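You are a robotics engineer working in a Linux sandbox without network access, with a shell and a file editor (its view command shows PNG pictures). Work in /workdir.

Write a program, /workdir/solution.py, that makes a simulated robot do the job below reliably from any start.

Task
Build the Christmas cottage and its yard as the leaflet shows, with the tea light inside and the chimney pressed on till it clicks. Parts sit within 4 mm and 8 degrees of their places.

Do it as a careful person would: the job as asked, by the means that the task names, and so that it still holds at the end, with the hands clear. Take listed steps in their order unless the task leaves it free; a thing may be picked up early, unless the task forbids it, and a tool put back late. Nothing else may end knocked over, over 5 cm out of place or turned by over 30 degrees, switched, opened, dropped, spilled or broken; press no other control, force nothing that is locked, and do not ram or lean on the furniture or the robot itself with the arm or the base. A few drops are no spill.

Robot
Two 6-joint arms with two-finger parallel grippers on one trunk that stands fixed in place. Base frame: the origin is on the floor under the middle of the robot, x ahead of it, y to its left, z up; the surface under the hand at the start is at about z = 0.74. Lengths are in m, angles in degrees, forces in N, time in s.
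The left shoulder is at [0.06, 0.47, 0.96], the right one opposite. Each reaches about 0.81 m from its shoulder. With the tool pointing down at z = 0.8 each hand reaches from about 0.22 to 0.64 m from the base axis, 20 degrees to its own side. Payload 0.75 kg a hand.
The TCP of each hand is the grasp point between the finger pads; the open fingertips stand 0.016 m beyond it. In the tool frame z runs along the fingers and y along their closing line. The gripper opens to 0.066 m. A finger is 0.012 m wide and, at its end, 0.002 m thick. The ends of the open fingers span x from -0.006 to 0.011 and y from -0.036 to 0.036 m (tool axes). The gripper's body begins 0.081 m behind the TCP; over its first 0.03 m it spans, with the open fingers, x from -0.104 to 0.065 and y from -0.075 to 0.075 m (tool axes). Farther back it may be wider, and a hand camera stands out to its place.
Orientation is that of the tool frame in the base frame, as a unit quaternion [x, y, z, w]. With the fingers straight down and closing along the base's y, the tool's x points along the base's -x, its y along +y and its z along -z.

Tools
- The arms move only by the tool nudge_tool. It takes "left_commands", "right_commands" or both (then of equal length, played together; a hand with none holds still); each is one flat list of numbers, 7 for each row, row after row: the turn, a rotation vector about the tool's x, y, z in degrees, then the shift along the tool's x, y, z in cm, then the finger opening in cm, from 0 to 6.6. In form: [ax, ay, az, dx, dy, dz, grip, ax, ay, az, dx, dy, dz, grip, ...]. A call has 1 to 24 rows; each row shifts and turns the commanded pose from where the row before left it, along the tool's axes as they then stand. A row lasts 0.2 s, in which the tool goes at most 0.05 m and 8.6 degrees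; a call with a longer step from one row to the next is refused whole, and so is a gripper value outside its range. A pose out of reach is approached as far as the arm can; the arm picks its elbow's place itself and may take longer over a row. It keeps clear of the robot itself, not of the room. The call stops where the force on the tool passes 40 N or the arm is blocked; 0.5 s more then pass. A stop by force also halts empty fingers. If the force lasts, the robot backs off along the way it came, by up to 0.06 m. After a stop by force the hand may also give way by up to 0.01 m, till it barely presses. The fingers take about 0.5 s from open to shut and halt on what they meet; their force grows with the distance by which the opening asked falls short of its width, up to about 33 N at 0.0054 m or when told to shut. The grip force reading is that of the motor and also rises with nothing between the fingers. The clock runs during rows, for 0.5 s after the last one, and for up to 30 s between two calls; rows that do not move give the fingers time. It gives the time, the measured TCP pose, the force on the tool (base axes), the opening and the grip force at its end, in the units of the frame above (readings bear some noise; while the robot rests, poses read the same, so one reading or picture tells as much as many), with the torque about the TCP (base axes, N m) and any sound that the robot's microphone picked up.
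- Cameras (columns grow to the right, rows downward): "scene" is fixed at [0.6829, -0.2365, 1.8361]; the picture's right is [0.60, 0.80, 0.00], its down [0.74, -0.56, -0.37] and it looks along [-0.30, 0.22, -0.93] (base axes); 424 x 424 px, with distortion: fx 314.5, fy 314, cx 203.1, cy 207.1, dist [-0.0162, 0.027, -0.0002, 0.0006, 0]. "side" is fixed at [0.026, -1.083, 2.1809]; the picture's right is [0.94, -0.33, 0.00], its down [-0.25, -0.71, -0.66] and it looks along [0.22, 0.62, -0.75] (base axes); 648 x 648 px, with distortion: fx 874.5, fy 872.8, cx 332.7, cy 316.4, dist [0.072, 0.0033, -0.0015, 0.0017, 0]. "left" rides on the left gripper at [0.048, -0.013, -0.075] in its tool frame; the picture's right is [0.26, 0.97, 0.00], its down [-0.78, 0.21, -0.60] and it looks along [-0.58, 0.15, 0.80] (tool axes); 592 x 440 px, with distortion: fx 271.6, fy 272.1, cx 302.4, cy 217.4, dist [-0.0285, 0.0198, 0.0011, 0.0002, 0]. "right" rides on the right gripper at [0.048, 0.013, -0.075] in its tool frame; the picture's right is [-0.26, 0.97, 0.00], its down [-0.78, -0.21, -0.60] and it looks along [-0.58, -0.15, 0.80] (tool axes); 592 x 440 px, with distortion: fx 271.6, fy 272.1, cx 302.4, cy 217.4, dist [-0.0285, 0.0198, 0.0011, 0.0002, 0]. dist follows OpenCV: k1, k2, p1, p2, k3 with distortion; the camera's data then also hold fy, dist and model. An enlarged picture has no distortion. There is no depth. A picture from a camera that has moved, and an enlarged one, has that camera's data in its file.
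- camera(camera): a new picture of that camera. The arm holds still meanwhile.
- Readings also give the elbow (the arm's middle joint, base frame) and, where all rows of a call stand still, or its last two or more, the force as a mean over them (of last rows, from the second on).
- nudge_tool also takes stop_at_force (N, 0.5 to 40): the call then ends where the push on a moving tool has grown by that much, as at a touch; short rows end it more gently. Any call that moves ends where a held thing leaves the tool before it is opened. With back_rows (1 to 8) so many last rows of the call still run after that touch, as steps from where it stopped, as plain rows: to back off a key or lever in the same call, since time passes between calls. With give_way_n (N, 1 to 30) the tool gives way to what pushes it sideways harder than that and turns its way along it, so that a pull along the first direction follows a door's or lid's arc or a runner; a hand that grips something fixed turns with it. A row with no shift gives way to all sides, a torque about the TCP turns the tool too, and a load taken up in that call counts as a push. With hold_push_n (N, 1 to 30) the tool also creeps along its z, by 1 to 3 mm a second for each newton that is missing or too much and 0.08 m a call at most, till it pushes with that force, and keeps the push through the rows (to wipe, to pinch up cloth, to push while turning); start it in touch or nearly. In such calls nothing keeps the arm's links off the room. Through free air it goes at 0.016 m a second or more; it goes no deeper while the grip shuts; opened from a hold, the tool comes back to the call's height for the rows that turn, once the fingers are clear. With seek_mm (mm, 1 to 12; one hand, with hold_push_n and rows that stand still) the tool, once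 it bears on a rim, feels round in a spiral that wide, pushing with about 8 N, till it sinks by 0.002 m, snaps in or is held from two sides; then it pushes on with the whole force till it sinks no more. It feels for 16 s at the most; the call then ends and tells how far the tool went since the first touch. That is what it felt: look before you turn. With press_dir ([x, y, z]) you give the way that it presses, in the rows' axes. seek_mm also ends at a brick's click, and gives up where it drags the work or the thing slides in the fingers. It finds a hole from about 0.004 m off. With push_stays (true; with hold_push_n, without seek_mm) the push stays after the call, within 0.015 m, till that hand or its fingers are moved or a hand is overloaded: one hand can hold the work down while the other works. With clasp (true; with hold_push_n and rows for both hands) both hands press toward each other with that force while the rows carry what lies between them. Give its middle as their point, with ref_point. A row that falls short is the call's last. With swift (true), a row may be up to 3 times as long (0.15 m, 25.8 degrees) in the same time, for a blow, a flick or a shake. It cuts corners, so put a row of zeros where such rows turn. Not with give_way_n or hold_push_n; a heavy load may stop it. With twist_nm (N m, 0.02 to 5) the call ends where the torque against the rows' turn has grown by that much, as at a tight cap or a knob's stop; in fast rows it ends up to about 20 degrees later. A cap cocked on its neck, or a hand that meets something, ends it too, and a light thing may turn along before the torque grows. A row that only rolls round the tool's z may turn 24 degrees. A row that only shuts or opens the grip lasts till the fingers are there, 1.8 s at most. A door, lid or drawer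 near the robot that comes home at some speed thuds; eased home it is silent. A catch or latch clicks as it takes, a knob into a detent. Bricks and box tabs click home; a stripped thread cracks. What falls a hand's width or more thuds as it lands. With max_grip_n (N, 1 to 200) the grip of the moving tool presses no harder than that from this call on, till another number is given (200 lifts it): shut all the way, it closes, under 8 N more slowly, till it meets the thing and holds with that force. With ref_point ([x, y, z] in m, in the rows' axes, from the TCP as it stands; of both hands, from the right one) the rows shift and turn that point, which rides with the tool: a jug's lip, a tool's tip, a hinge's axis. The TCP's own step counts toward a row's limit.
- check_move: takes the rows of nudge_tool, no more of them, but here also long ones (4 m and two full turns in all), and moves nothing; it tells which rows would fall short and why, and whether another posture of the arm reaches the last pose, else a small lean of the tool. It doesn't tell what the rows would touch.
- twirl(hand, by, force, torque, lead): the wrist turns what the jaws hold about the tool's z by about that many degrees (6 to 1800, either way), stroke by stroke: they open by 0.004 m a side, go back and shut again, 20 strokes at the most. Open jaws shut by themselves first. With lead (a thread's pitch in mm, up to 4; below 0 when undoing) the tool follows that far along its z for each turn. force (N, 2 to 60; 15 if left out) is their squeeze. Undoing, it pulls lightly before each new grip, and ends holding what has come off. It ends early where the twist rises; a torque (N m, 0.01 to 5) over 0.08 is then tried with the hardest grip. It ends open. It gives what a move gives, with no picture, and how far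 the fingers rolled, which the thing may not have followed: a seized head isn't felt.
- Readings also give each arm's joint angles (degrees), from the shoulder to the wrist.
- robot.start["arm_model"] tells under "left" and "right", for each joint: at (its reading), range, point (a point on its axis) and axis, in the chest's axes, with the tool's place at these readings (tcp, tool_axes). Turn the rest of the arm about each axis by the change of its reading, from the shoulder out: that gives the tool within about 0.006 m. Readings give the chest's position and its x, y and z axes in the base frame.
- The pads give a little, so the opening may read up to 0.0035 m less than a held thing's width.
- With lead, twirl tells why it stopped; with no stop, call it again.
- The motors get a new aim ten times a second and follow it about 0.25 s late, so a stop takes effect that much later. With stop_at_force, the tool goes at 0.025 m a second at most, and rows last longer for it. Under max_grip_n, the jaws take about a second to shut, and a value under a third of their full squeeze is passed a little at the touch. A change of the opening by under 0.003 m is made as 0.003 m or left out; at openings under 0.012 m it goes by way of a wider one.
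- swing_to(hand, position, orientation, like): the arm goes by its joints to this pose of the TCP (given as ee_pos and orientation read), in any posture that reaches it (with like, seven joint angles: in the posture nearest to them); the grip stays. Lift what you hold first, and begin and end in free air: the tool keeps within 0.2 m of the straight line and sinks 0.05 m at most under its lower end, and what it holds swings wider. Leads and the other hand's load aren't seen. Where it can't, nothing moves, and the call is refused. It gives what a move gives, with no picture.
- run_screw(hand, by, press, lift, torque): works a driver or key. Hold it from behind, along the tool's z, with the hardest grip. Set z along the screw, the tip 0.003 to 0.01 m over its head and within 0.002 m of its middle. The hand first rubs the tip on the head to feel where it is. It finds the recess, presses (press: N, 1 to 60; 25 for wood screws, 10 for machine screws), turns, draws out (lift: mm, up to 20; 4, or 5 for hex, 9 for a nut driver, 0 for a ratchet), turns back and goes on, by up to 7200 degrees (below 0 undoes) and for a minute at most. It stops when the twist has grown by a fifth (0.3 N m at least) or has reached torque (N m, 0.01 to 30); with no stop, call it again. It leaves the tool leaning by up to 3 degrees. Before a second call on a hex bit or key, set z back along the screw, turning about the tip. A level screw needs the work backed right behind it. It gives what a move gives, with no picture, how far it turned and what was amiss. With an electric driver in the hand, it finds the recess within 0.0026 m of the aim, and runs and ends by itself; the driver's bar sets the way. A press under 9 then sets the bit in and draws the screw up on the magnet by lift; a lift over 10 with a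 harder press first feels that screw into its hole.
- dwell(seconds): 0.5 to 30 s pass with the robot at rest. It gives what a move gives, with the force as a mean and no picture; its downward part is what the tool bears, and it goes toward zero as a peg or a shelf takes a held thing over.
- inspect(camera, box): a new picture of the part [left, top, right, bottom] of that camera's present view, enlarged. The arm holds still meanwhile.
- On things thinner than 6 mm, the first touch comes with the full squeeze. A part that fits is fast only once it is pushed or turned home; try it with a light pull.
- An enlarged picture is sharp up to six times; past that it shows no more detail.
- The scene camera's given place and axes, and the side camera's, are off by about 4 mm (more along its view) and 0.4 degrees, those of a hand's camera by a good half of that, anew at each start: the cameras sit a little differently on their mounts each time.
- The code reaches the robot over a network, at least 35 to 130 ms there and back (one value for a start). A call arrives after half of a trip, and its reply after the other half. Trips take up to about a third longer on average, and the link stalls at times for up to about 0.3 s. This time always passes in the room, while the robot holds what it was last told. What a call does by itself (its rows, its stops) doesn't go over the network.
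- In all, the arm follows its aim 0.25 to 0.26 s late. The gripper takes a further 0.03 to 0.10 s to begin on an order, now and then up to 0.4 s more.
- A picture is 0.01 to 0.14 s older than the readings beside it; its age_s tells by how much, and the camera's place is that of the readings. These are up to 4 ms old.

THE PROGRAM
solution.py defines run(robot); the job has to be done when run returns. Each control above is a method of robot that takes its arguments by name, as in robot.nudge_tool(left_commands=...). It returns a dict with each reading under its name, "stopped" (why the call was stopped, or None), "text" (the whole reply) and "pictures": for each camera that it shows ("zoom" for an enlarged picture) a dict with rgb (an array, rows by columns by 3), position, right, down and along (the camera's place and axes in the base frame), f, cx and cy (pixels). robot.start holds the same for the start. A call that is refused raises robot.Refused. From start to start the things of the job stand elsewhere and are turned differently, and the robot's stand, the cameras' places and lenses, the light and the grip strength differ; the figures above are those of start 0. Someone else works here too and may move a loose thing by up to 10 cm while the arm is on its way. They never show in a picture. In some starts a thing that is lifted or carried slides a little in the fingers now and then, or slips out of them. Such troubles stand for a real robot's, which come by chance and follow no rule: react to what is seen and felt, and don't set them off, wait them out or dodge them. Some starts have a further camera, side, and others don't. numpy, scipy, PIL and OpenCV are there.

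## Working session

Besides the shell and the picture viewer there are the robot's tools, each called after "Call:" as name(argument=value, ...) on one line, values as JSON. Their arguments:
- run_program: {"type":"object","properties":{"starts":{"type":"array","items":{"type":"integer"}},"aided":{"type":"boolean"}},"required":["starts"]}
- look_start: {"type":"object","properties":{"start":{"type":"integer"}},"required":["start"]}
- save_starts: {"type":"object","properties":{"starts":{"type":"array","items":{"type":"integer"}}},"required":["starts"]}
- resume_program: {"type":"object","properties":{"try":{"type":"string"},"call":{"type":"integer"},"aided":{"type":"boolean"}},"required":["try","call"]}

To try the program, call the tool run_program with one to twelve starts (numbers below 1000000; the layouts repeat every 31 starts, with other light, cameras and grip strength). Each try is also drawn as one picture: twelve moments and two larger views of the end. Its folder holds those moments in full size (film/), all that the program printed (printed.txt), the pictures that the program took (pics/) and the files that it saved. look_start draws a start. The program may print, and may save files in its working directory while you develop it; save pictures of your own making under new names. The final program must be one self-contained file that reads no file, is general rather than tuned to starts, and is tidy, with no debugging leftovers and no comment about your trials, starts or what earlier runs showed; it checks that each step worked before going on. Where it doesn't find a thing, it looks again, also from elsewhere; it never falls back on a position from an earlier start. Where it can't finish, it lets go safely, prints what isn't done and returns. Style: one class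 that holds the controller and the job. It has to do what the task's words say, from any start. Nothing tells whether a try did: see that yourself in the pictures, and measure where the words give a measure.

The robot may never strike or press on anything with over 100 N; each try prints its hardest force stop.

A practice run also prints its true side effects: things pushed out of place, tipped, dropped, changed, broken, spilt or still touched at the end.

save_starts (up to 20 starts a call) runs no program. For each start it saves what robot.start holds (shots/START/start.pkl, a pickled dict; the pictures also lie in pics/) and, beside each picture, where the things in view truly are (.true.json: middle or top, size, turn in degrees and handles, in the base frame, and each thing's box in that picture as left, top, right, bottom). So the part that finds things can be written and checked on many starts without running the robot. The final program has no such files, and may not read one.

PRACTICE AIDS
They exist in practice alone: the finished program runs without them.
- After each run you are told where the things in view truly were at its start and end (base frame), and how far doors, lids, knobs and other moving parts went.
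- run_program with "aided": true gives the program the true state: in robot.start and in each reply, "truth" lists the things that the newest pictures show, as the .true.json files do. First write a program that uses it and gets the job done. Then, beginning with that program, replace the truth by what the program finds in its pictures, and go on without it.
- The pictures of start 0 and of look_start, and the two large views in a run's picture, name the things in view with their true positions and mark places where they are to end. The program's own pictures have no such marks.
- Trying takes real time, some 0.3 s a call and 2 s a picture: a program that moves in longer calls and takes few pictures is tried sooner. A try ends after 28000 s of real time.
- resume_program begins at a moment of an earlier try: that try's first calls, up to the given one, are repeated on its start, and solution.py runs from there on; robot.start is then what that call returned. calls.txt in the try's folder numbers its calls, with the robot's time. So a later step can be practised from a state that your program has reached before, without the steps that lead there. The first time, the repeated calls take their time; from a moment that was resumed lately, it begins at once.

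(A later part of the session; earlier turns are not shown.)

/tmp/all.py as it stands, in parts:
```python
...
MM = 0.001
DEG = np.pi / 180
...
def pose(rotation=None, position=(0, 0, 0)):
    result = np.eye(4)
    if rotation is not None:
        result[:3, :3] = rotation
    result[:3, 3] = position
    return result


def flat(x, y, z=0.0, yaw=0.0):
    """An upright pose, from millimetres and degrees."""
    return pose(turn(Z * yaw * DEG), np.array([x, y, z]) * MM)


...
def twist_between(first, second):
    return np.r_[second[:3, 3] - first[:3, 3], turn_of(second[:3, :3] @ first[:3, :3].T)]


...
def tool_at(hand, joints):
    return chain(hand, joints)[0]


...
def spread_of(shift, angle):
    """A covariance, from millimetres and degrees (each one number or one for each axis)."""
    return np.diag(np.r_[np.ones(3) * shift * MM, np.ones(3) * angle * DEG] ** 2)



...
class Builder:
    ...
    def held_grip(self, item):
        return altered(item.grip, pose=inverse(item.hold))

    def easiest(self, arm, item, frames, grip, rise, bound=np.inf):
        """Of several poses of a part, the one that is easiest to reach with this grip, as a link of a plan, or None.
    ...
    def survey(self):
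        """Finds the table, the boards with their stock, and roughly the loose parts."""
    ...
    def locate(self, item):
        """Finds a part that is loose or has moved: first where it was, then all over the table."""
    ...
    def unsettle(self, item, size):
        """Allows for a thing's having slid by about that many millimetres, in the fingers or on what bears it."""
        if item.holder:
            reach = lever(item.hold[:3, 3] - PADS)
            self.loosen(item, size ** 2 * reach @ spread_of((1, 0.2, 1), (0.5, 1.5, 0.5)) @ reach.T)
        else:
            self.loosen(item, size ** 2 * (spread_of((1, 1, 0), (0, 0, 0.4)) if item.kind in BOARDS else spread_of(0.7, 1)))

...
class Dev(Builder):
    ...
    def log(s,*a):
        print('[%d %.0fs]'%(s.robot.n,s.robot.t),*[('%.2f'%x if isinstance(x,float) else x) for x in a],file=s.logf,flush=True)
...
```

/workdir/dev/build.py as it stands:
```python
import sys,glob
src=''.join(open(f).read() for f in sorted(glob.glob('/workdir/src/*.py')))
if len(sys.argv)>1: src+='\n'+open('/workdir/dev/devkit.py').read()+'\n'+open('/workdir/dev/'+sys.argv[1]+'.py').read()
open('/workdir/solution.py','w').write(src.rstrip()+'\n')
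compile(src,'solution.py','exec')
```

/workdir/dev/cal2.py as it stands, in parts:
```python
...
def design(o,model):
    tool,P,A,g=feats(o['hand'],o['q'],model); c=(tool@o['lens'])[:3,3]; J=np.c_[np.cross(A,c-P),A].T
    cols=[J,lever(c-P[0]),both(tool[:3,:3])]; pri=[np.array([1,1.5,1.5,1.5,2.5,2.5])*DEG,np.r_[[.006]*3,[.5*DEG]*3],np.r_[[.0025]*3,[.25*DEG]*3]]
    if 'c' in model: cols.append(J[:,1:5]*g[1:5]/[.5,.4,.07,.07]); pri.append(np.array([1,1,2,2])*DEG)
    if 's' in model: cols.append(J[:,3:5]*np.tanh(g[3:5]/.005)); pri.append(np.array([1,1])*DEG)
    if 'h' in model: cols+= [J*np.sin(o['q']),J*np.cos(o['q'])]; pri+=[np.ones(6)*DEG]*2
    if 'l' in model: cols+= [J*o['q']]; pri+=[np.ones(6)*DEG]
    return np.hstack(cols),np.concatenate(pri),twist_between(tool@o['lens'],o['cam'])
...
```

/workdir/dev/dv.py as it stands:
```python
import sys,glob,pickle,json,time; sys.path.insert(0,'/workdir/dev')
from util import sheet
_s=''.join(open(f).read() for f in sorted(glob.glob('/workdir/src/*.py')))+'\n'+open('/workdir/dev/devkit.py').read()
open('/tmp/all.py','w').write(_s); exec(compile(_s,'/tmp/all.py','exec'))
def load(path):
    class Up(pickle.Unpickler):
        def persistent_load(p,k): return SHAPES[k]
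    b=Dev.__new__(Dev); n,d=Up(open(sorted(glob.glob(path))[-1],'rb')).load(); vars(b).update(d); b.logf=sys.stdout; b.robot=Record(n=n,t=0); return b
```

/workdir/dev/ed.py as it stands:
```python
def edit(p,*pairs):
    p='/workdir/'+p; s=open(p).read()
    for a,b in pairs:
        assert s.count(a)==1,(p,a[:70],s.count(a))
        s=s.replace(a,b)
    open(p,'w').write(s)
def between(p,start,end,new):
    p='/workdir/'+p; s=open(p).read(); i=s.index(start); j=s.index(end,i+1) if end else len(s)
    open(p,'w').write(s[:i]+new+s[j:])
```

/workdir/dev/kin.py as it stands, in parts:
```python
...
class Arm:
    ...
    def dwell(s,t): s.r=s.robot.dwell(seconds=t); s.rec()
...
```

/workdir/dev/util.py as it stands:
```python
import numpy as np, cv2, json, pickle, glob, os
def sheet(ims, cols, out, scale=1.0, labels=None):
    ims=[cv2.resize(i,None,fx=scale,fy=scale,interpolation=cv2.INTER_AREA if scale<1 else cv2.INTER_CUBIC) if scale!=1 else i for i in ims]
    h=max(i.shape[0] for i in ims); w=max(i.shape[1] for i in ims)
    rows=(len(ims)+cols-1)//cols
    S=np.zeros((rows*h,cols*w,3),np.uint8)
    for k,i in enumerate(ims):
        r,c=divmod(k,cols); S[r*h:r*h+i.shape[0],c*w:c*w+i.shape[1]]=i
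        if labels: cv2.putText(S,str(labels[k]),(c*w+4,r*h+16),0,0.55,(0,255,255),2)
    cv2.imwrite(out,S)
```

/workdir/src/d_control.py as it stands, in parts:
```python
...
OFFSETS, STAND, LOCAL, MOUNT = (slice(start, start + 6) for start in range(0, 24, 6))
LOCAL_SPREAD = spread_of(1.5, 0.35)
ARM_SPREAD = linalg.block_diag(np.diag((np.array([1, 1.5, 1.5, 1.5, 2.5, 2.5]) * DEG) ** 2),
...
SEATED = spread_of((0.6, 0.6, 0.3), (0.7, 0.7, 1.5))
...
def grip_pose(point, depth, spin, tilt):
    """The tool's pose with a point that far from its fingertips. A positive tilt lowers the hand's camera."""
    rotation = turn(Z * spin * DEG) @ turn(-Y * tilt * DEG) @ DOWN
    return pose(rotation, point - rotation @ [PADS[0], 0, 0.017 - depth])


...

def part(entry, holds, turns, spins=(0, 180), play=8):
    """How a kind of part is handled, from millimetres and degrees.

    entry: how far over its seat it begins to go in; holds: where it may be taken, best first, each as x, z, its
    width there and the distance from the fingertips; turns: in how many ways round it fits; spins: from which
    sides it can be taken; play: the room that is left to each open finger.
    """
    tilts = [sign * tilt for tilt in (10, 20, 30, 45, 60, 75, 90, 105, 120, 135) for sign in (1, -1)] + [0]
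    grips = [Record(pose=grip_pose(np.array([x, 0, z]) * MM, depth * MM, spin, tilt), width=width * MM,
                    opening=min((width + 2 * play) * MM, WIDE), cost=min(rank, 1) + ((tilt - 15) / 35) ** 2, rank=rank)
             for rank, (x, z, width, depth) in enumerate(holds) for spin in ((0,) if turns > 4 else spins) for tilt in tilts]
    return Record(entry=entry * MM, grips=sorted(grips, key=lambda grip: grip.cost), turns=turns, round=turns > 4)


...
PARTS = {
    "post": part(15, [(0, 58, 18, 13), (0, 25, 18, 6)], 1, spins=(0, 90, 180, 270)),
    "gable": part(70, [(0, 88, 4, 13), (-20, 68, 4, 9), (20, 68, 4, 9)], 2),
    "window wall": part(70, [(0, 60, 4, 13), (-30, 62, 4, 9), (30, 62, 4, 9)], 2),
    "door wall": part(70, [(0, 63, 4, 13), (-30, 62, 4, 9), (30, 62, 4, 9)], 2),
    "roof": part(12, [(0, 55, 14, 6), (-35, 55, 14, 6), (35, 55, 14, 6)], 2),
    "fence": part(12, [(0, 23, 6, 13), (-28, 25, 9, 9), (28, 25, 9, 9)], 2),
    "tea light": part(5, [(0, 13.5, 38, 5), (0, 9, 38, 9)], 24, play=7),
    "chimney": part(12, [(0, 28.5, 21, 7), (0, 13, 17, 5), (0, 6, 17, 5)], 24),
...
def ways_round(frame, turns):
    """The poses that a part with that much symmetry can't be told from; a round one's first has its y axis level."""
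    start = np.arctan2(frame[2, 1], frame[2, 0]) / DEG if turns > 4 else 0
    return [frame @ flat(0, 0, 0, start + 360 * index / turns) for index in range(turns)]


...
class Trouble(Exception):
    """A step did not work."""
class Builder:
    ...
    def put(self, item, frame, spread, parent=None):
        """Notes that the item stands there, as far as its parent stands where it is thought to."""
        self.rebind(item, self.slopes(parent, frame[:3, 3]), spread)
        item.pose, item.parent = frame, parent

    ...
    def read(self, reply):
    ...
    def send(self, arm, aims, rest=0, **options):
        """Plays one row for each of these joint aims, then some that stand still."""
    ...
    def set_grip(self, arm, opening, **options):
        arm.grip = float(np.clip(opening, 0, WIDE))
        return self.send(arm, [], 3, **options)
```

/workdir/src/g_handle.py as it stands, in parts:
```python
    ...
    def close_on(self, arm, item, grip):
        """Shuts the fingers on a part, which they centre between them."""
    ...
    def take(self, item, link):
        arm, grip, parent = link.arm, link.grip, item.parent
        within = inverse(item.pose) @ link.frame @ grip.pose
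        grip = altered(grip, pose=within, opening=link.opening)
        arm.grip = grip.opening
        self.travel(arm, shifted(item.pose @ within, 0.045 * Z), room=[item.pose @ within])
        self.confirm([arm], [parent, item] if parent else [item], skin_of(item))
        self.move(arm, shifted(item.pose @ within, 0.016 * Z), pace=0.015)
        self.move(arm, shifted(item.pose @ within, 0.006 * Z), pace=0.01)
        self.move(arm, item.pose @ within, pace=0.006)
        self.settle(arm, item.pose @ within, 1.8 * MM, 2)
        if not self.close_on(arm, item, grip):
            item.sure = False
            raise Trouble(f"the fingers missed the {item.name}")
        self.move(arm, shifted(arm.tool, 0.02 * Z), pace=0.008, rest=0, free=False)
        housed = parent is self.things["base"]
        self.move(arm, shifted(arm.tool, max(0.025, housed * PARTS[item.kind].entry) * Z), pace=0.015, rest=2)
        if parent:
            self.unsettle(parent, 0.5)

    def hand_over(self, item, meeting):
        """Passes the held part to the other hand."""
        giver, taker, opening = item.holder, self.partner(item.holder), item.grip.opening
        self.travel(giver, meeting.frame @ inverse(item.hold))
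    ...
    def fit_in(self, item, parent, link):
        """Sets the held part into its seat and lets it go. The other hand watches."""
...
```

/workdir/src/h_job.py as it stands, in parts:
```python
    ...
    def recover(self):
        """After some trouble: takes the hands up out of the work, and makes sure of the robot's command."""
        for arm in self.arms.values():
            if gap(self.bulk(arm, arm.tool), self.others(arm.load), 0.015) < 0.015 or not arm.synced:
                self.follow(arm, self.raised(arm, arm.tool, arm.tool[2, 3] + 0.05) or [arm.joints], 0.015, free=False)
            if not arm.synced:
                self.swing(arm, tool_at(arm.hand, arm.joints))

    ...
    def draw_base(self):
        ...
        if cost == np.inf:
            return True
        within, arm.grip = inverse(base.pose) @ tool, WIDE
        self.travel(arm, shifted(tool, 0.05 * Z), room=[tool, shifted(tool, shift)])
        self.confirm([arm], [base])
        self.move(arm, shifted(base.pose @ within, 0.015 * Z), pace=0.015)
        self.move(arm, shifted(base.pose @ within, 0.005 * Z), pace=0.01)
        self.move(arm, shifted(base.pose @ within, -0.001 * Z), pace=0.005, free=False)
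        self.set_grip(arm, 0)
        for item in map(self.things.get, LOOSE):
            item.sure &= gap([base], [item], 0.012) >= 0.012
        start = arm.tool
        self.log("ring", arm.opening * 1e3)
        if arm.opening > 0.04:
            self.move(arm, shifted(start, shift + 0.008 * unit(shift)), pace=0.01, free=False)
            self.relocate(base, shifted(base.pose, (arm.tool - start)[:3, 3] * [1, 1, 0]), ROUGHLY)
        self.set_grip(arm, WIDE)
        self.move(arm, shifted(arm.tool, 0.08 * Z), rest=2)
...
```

```bash
cd /workdir/dev; export OMP_NUM_THREADS=1 OPENBLAS_NUM_THREADS=1; cat > cal3.py <<'E'
from cal2 import *
D=pickle.load(open('/tmp/cal_025_start7.pkl','rb')); O=[o for o in D if o['hand']=='right' and o['share']>.6 and o['seen']>60]
M=[design(o,'') for o in O]; W=[np.linalg.inv(np.linalg.cholesky(o['cov']*4+spread_of(1.5,.35)))*(o['n']<630) for o in O]
A=np.vstack([w@m[0] for w,m in zip(W,M)]); y=np.concatenate([w@m[2] for w,m in zip(W,M)]); x=np.linalg.solve(A.T@A+np.diag(M[0][1]**-2),A.T@y)
for o,m in zip(O,M):
    if o['n']>480: print(o['n'],(o['q']/DEG).round(),(m[2]-m[0]@x)*U,'%.2f'%o['share'],o['base'][:2,3]*1e3)
import glob
for f in sorted(glob.glob('/tmp/cal_*')):
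    D=pickle.load(open(f,'rb')); q=np.array([o['q'] for o in D if o['share']>.7 and o['seen']>100])/DEG; print(f[9:-4],np.abs(q).max(0).round(),q[:,4].min().round())
E
python cal3.py; cd ..; dev/lr 25 7 627 645 200 | grep -v see#
```

```text
483 [ 80.  33.  79. -47.  60.  89.] [ 0.18  0.53 -0.06  0.06 -0.04 -0.15] 0.81 [373.19  42.19]
498 [ 80.  33.  79. -47.  60.  89.] [ 0.26  0.58  0.33  0.08  0.06 -0.11] 0.91 [373.24  42.32]
506 [25. 46. 57.  2. 59. -8.] [ 0.63 -2.97 -0.3  -0.14 -0.17 -0.44] 0.91 [373.06  42.42]
518 [ 56.  26.  96.   5.  40. -12.] [ 0.7   0.53 -0.12  0.15  0.07 -0.25] 0.84 [373.16  42.36]
528 [ 56.  23.  97.   4.  40. -12.] [ 0.53  0.42 -0.22  0.24 -0.01 -0.24] 0.89 [373.24  42.43]
560 [ 25.  48.  59. -17.  86. 123.] [-0.77 -3.71  0.67  0.19 -0.07 -0.07] 0.92 [373.18  42.26]
580 [ 25.  47.  59. -17.  87. 124.] [-1.83  2.2   0.62  0.16 -0.17  0.8 ] 0.96 [372.83  42.59]
599 [ 23.  49.  56. -15.  91. 133.] [-2.22  9.68 -0.7  -0.08 -0.1   1.73] 0.93 [372.79  42.81]
621 [   2.   26.  116.  107.   42. -136.] [ 3.9  11.36  2.19 -0.45 -0.51  2.17] 0.99 [372.74  42.79]
641 [ 75.  58.  56. -69.  53.  96.] [ 0.13  0.41 -1.16 -0.02 -0.21 -0.06] 0.95 [372.39  42.61]
671 [ 75.  58.  55. -67.  52.  95.] [ 0.34  0.13 -1.36  0.   -0.19 -0.04] 0.97 [372.23  42.75]
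701 [ 75.  58.  54. -67.  52.  95.] [-0.43  0.24 -1.03 -0.02 -0.19 -0.08] 0.95 [372.26  42.85]
731 [ 75.  58.  54. -65.  52.  94.] [-0.05  0.63 -1.18  0.03 -0.16 -0.19] 0.97 [372.21  42.85]
756 [   3.   43.   64.   12.   91. -143.] [ 9.42 16.11 -2.03  0.2   0.46  2.76] 0.94 [372.13  42.85]
796 [ 42.  36.  80.  17.  53. -57.] [ 1.7   1.1  -0.21 -0.28 -0.23  2.03] 0.72 [367.63  42.03]
823 [ 43.  36.  79.  16.  55. -56.] [ 2.06  0.97 -0.58 -0.08 -0.08  2.1 ] 0.78 [367.35  42.27]
850 [ 43.  37.  79.  16.  55. -56.] [ 1.92  1.25 -0.46 -0.17 -0.01  2.19] 0.74 [367.14  42.45]
879 [ 44.  37.  78.  14.  55. -50.] [ 1.52  5.6  -0.62  0.09 -0.    2.17] 0.82 [367.02  47.43]
901 [ 44.  36.  79.  12.  56. -51.] [ 4.25  0.32 -0.62 -0.33  0.6   0.4 ] 0.63 [372.86  42.28]
928 [ 44.  36.  79.  11.  55. -51.] [ 3.1   1.05  0.08 -0.32  0.17  0.54] 0.64 [372.5   42.38]
955 [ 45.  36.  79.   9.  55. -49.] [ 3.87  0.55 -0.37 -0.08  0.34  0.8 ] 0.60 [372.23  42.54]
982 [ 45.  36.  79.   9.  55. -49.] [ 4.24  0.67 -0.35 -0.09  0.4   0.98] 0.61 [371.98  42.63]
025_start0 [ 89.  61. 141.  85.  96. 155.] 21.0
025_start10 [ 79.  61. 143.  85.  98. 152.] 17.0
025_start12 [ 80.  62. 127.  78.  85. 166.] 23.0
025_start14 [ 85.  57. 138. 110.  95. 152.] 30.0
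025_start2 [ 87.  58. 128.  86.  95. 156.] 26.0
025_start3 [ 88.  58. 134. 111.  91. 166.] 24.0
025_start6 [ 87.  61. 133.  64.  96. 164.] 36.0
025_start7 [ 85.  62. 136.  85.  91. 163.] 27.0
[627 1184s] PLAN pink tree 0.0s start right 60/r2 0.00 end right 60/r2 1.27  = 3.9
[643 1231s] hover [ 0.57  0.28 15.18  0.02 -0.2  -0.02]
[644 1232s] touch [ 1.82  1.55 15.35  0.23 -0.56 -0.06]
[645 1234s] press [-0.13  1.36 15.41  1.14  1.18 -0.81]
```

```bash
cd /workdir
python - <<'E'
import sys; sys.path.insert(0,'dev')
from ed import *
edit('src/d_control.py',('''def part(entry, holds, turns, spins=(0, 180), play=8):''','''def part(entry, holds, turns, spins=(0, 180), play=8, squeeze=200):'''),
('''turns=turns, round=turns > 4)''','''turns=turns, round=turns > 4,
                  squeeze=squeeze)'''),
('''(0, 9, 38, 9)], 24, play=7)''','''(0, 9, 38, 9)], 24, play=7, squeeze=12)'''),
('''LOCAL_SPREAD = spread_of(1.5, 0.35)''','''LOCAL_SPREAD = spread_of(1.0, 0.22)'''))
edit('src/g_handle.py',('''        self.set_grip(arm, 0)
        self.log("closed"''','''        self.set_grip(arm, 0, max_grip_n=PARTS[item.kind].squeeze)
        self.log("closed"'''),
('''        if not self.close_on(arm, item, grip):
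            item.sure = False
            raise Trouble(f"the fingers missed the {item.name}")
''','''        if parent:
            self.unsettle(parent, 2)
        if not self.close_on(arm, item, grip):
            item.sure = False
            raise Trouble(f"the fingers missed the {item.name}")
'''),('''        if parent:
            self.unsettle(parent, 0.5)
''',''))
edit('src/h_job.py',('''        self.set_grip(arm, 0)
''','''        self.set_grip(arm, 0, max_grip_n=200)
'''))
E
cat > dev/exp17.py <<'E'
def body(b):
    b.keep=False; b.survey(); it=b.things['pink tree']; b.current=it.name; b.locate(it); board=b.things['board']; R=b.arms['right']; seat=flat(-5,95)
    b.put(it,it.pose,SEATED,board); send=b.send; trace=[]
    def spy(arm,*a,**k):
        try: return send(arm,*a,**k)
        finally:
            if arm is R: trace.append('%.1f'%(R.opening*1e3))
    b.send=spy
    for z,w,depth,tilt,force in [(40,25,9,20,200),(40,25,9,20,12),(40,25,9,20,6),(20,33,8,20,200),(20,33,8,20,12),(20,33,7,45,200),(58,14,6,45,200),(58,14,6,45,10),(40,25,9,50,200)]:
        b.log('=====',z,tilt,force); PARTS[it.kind].squeeze=force; del trace[:]
        g=Record(pose=grip_pose(Z*z*MM,depth*MM,0,tilt),width=w*MM,opening=(w+20)*MM,cost=0,rank=0)
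        try:
            if not it.sure: b.locate(it); b.put(it,it.pose,SEATED,board)
            if it.pose[2,2]<.99: b.log('fallen'); break
            link=b.easiest(R,it,ways_round(it.pose,24),g,.04)
            if not link: b.log('no link'); continue
            b.take(it,link); b.log('TAKE',*trace[-3:],R.opening*1e3,b.robot.last['right_grip_force']); o=[]
            for _ in range(3): b.read(b.robot.dwell(seconds=4)); o.append(R.opening*1e3)
            b.log('DWELL',*o); del trace[:]
            b.fit_in(it,board,b.easiest(R,it,ways_round(board.pose@seat,24),b.held_grip(it),.03)); b.log('FIT',*trace[:-2:3],trace[-3])
        except Trouble as t:
            b.log('TROUBLE',t,*trace[-4:]); b.recover()
            if R.load: break
E
python dev/build.py exp17
```

```text
(no output)
```

Call:
run_program(starts=[7,9], aided=true)

```text
start 7: the program crashed; ended at 99 s after 47 calls; force stops 0; side effects: none; picture: runs/026_start7/film.png
truly, at the start (base frame, m): snowy yard base middle [0.52, 0.02, 0.752], turned -95.0 degrees; grooved corner post middle [0.371, 0.464, 0.785], turned -98.0 degrees; grooved corner post middle [0.362, 0.398, 0.785], turned -98.0 degrees; grooved corner post middle [0.353, 0.333, 0.785], turned -98.0 degrees; grooved corner post middle [0.344, 0.268, 0.785], turned -98.0 degrees; door wall middle [0.426, 0.421, 0.793], turned -98.0 degrees; window wall middle [0.408, 0.292, 0.793], turned -98.0 degrees; gable wall middle [0.488, 0.433, 0.812], turned -98.0 degrees; gable wall middle [0.563, 0.422, 0.812], turned -98.0 degrees; battery tea light middle [0.357, -0.242, 0.776], turned 57.0 degrees; cottage roof middle [0.568, 0.266, 0.794], turned -17.0 degrees; picket fence middle [0.337, -0.365,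 0.77], turned -96.0 degrees; picket fence middle [0.392, -0.37, 0.77], turned -96.0 degrees; green brush tree middle [0.612, -0.201, 0.798], turned -121.0 degrees; pink brush tree middle [0.544, -0.305, 0.786], turned -96.0 degrees; red brush tree middle [0.536, -0.389, 0.794], turned -96.0 degrees
truly, at the end (base frame, m): snowy yard base middle [0.52, 0.02, 0.752], turned -95.0 degrees; grooved corner post middle [0.371, 0.464, 0.785], turned -98.0 degrees; grooved corner post middle [0.362, 0.398, 0.785], turned -98.0 degrees; grooved corner post middle [0.353, 0.333, 0.785], turned -98.0 degrees; grooved corner post middle [0.344, 0.268, 0.785], turned -98.0 degrees; door wall middle [0.426, 0.421, 0.793], turned -98.0 degrees; window wall middle [0.408, 0.292, 0.793], turned -98.0 degrees; gable wall middle [0.488, 0.433, 0.812], turned -98.0 degrees; gable wall middle [0.563, 0.422, 0.812], turned -98.0 degrees; battery tea light middle [0.358, -0.245, 0.776], turned 56.0 degrees; cottage roof middle [0.568, 0.266, 0.794], turned -17.0 degrees; picket fence middle [0.336, -0.368, 0.77], turned -97.0 degrees; picket fence middle [0.391, -0.374, 0.77], turned -97.0 degrees; green brush tree middle [0.613, -0.201, 0.799], turned -120.0 degrees; pink brush tree middle [0.544, -0.312, 0.786], turned -99.0 degrees; red brush tree middle [0.534, -0.396, 0.794], turned -97.0 degrees
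EXC
Traceback (most recent call last):
  File "solution.py", line 2089, in run
    b.save('end')
    ~~~~~~^^^^^^^
  File "solution.py", line 2077, in save
    s.dump('cp_%s_%d.pkl'%(name.replace(' ',''),s.robot.n),(s.robot.n,{k:v for k,v in vars(s).items() if k not in('robot','logf')}))
    ~~~~~~^^^^^^^^^^^^^^^^^^^^^^^^^^^^^^^^^^^^^^^^^^^^^^^^^^^^^^^^^^^^^^^^^^^^^^^^^^^^^^^^^^^^^^^^^^^^^^^^^^^^^^^^^^^^^^^^^^^^^^^^^^
  File "solution.py", line 2075, in dump
    with open(path,'wb') as f: P(f).dump(obj)
                               ~~~~~~~~~^^^^^
AttributeError: Can't get local object 'body.<locals>.spy'

start 9: the program crashed; ended at 339 s after 204 calls; force stops 0; side effects: cottage fir1 is still touched; picture: runs/026_start9/film.png
truly, at the start (base frame, m): snowy yard base middle [0.455, 0.028, 0.752], turned -171.0 degrees; grooved corner post middle [0.349, 0.465, 0.785], turned -94.0 degrees; grooved corner post middle [0.344, 0.399, 0.785], turned -94.0 degrees; grooved corner post middle [0.339, 0.333, 0.785], turned -94.0 degrees; grooved corner post middle [0.334, 0.267, 0.785], turned -94.0 degrees; door wall middle [0.406, 0.425, 0.793], turned -94.0 degrees; window wall middle [0.396, 0.296, 0.793], turned -94.0 degrees; gable wall middle [0.467, 0.441, 0.812], turned -94.0 degrees; gable wall middle [0.542, 0.435, 0.812], turned -94.0 degrees; battery tea light middle [0.518, -0.131, 0.765], turned 6.0 degrees; cottage roof middle [0.535, 0.291, 0.794], turned 33.0 degrees; picket fence middle [0.369, -0.359, 0.77], turned -90.0 degrees; picket fence middle [0.424, -0.359, 0.77], turned -90.0 degrees; green brush tree middle [0.604, -0.514, 0.754], turned -177.0 degrees; pink brush tree middle [0.57, -0.281, 0.786], turned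 -90.0 degrees; red brush tree middle [0.569, -0.366, 0.794], turned -90.0 degrees
truly, at the end (base frame, m): snowy yard base middle [0.455, 0.028, 0.752], turned -171.0 degrees; grooved corner post middle [0.349, 0.465, 0.785], turned -94.0 degrees; grooved corner post middle [0.344, 0.399, 0.785], turned -94.0 degrees; grooved corner post middle [0.339, 0.333, 0.785], turned -94.0 degrees; grooved corner post middle [0.334, 0.267, 0.785], turned -94.0 degrees; door wall middle [0.406, 0.425, 0.793], turned -94.0 degrees; window wall middle [0.396, 0.296, 0.793], turned -94.0 degrees; gable wall middle [0.467, 0.441, 0.812], turned -94.0 degrees; gable wall middle [0.542, 0.435, 0.812], turned -94.0 degrees; battery tea light middle [0.519, -0.13, 0.765], turned 8.0 degrees; cottage roof middle [0.535, 0.291, 0.794], turned 33.0 degrees; picket fence middle [0.37, -0.359, 0.77], turned -90.0 degrees; picket fence middle [0.425, -0.359, 0.77], turned -90.0 degrees; green brush tree middle [0.604, -0.514, 0.754], turned -177.0 degrees; pink brush tree middle [0.574, -0.278, 0.832], turned 131.0 degrees; red brush tree middle [0.57, -0.365, 0.794], turned -90.0 degrees
EXC
Traceback (most recent call last):
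  File "solution.py", line 2089, in run
    b.save('end')
    ~~~~~~^^^^^^^
  File "solution.py", line 2077, in save
    s.dump('cp_%s_%d.pkl'%(name.replace(' ',''),s.robot.n),(s.robot.n,{k:v for k,v in vars(s).items() if k not in('robot','logf')}))
    ~~~~~~^^^^^^^^^^^^^^^^^^^^^^^^^^^^^^^^^^^^^^^^^^^^^^^^^^^^^^^^^^^^^^^^^^^^^^^^^^^^^^^^^^^^^^^^^^^^^^^^^^^^^^^^^^^^^^^^^^^^^^^^^^
  File "solution.py", line 2075, in dump
    with open(path,'wb') as f: P(f).dump(obj)
                               ~~~~~~~~~^^^^^
AttributeError: Can't get local object 'body.<locals>.spy'
```

```bash
cd /workdir; for s in 7 9; do echo == $s; grep "=====\|TAKE\|DWELL\|FIT\|TROUBLE\|closed\|RESULT\|reply\|press" runs/026_start$s/log.txt | cut -c1-200; done; grep -A12 "closed" runs/026_start7/log.txt | head -3 | cut -c1-300; sed -n '30,47p' runs/026_start7/calls.txt | tr '\n' ';'
```

```text
== 7
[27 60s] ===== 40 20 200
[35 77s] closed pink tree 26.40 25.00 [-0.5   0.   -0.97 -0.    0.28  0.  ]
[36 79s]   reply ['stopped in row 6 (right hand): the held thing left the tool; the commanded pose is now the measured one'] [0.0, -0.7, -0.3] [1.9, 1.6, 0.1]
[36 79s] TROUBLE the pink tree slipped out of the fingers 45.1 45.1 26.4 0.0
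[38 83s] ===== 40 20 12
== 9
[28 57s] ===== 40 20 200
[35 67s] closed pink tree 26.10 25.00 [-0.55 -0.   -0.3   0.   -0.22 -0.  ]
[37 70s] TAKE 26.1 25.7 25.7 25.70 27.30
[40 84s] DWELL 25.70 25.70 25.70
[49 93s] press [-0.4  -1.03 10.62 -0.21  0.06  0.39]
[55 101s] press [-0.11 -1.02 10.3  -0.27  0.09  0.01]
[62 109s] press [-3.75 -1.02  3.07 -0.53  1.01  0.42]
[68 115s] RESULT pink tree [ 1.63  1.56 -0.95  1.71 -0.78  0.12]
[68 115s] FIT 25.7 25.7 25.7 25.7 25.7 25.7 25.4 25.4
[68 115s] ===== 40 20 12
[76 128s] closed pink tree 27.40 25.00 [ 0.53  0.    0.6  -0.   -0.07  0.  ]
[78 132s] TAKE 27.4 27.1 27.1 27.10 10.60
[81 145s] DWELL 27.10 27.10 27.10
[91 160s] press [-2.15 -0.94  4.7  -0.49  0.64  0.26]
[97 166s] RESULT pink tree [ 0.93  0.9  -1.11  1.35 -0.33  0.12]
[97 166s] FIT 27.1 27.1 26.7 26.7
[97 166s] ===== 40 20 6
[105 180s] closed pink tree 26.40 25.00 [ 1.03 -0.    0.86  0.    0.34  0.  ]
[107 183s] TAKE 26.4 26.1 26.1 26.10 5.00
[110 196s] DWELL 25.70 25.70 25.70
[120 212s] press [-3.72 -0.81  4.6  -0.35  0.78  0.03]
[126 216s] RESULT pink tree [ 0.83  0.6  -0.61  0.83 -0.56 -0.21]
[126 216s] FIT 25.7 25.7 25.7 25.7
[126 216s] ===== 20 20 200
[134 230s] closed pink tree 32.30 33.00 [-0.56  0.    0.11 -0.    0.02 -0.  ]
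[136 233s] TAKE 32.3 32.3 32.3 32.30 27.30
[139 246s] DWELL 32.30 32.30 32.30
[148 257s] press [-1.77  0.8   4.06  0.72  0.63 -0.69]
[154 262s] RESULT pink tree [-0.57 -0.16  1.43 -1.41  0.35 -0.12]
[154 262s] FIT 32.3 32.3 32.3 32.3
[154 262s] ===== 20 20 12
[163 271s] closed pink tree 32.70 33.00 [ 1.2  -0.   -0.42 -0.    0.2   0.  ]
[165 274s] TAKE 32.7 32.7 32.7 32.70 10.30
[168 288s] DWELL 32.70 32.70 32.70
[177 297s] press [-0.07  2.08 13.2   0.83  0.19 -0.32]
[183 307s] press [-2.17  2.3   7.06  0.95  0.51 -0.39]
[191 313s] RESULT pink tree [ 0.14 -0.19  2.12 -0.81  0.06  0.17]
[191 313s] FIT 32.7 32.7 32.3 32.3 32.7 32.7
[191 313s] ===== 20 45 200
[199 323s] closed pink tree 32.00 33.00 [-0.71 -0.   -0.67  0.    0.1  -0.  ]
[201 326s] TAKE 32.0 32.0 32.0 32.00 27.40
[204 339s] DWELL 32.00 32.00 32.00
    b.fit_in(it,board,b.easiest(R,it,ways_round(board.pose@seat,24),b.held_grip(it),.03)); b.log('FIT',*trace[:-2:3],trace[-3])
[35 77s] closed pink tree 26.40 25.00 [-0.5   0.   -0.97 -0.    0.28  0.  ]
[36 79s]   reply ['stopped in row 6 (right hand): the held thing left the tool; the commanded pose is now the measured one'] [0.0, -0.7, -0.3] [1.9, 1.6, 0.1]
[36 79s] TROUBLE the pink tree slipped out of the fingers 45.1 45.1 26.4 0.0
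30 71.7 s camera;31 71.8 s inspect;32 73.2 s nudge_tool;33 74.2 s nudge_tool;34 75.5 s nudge_tool;35 76.9 s nudge_tool;36 79.4 s nudge_tool;37 81.9 s nudge_tool;38 82.8 s swing_to;39 88.8 s nudge_tool;40 92.5 s nudge_tool;41 92.6 s camera;42 92.9 s inspect;43 98.2 s nudge_tool;44 98.3 s camera;45 98.5 s inspect;46 98.7 s camera;47 98.8 s inspect;
```

```bash
cd /workdir/dev; export OMP_NUM_THREADS=1 OPENBLAS_NUM_THREADS=1; cat > t26.py <<'E'
from dv import *
b=load('../runs/025_start7/cp_failpink*'); a=b.arms['right']
idx=[i for i,m in enumerate(b.moves) if m[6] and m[0]=='right']
for i in idx[:2]:
    for m in b.moves[i-3:i+1]:
        T0=tool_at('right',m[1][1]); C0=tool_at('right',m[1][0])
        print('q',(m[1][1]/DEG).round(1),'->',(m[4]/DEG).round(1),'moved',twist_between(T0,tool_at('right',m[4]))*U, 'cmd-read',twist_between(T0,C0)[:3]*1e3)
    for q in m[2]: print('   ',twist_between(C0,tool_at('right',q))*U)
E
python t26.py; cd ..; python - <<'E'
import sys; sys.path.insert(0,'dev')
from util import *
ims=[cv2.imread('runs/025_start7/see/%03d.jpg'%k) for k in (149,)]
sheet(ims,1,'v/a.png')
E
dev/lr 25 7 556 566 | grep see#
```

```text
[556 966s]   see#148 l sur 2.2 base:250/250(0.4) gree:204/233(1.0) 
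[560 1002s]   see#149 r sur 1.7 boar:138/138(1.2) pink:158/172(1.0) 
```

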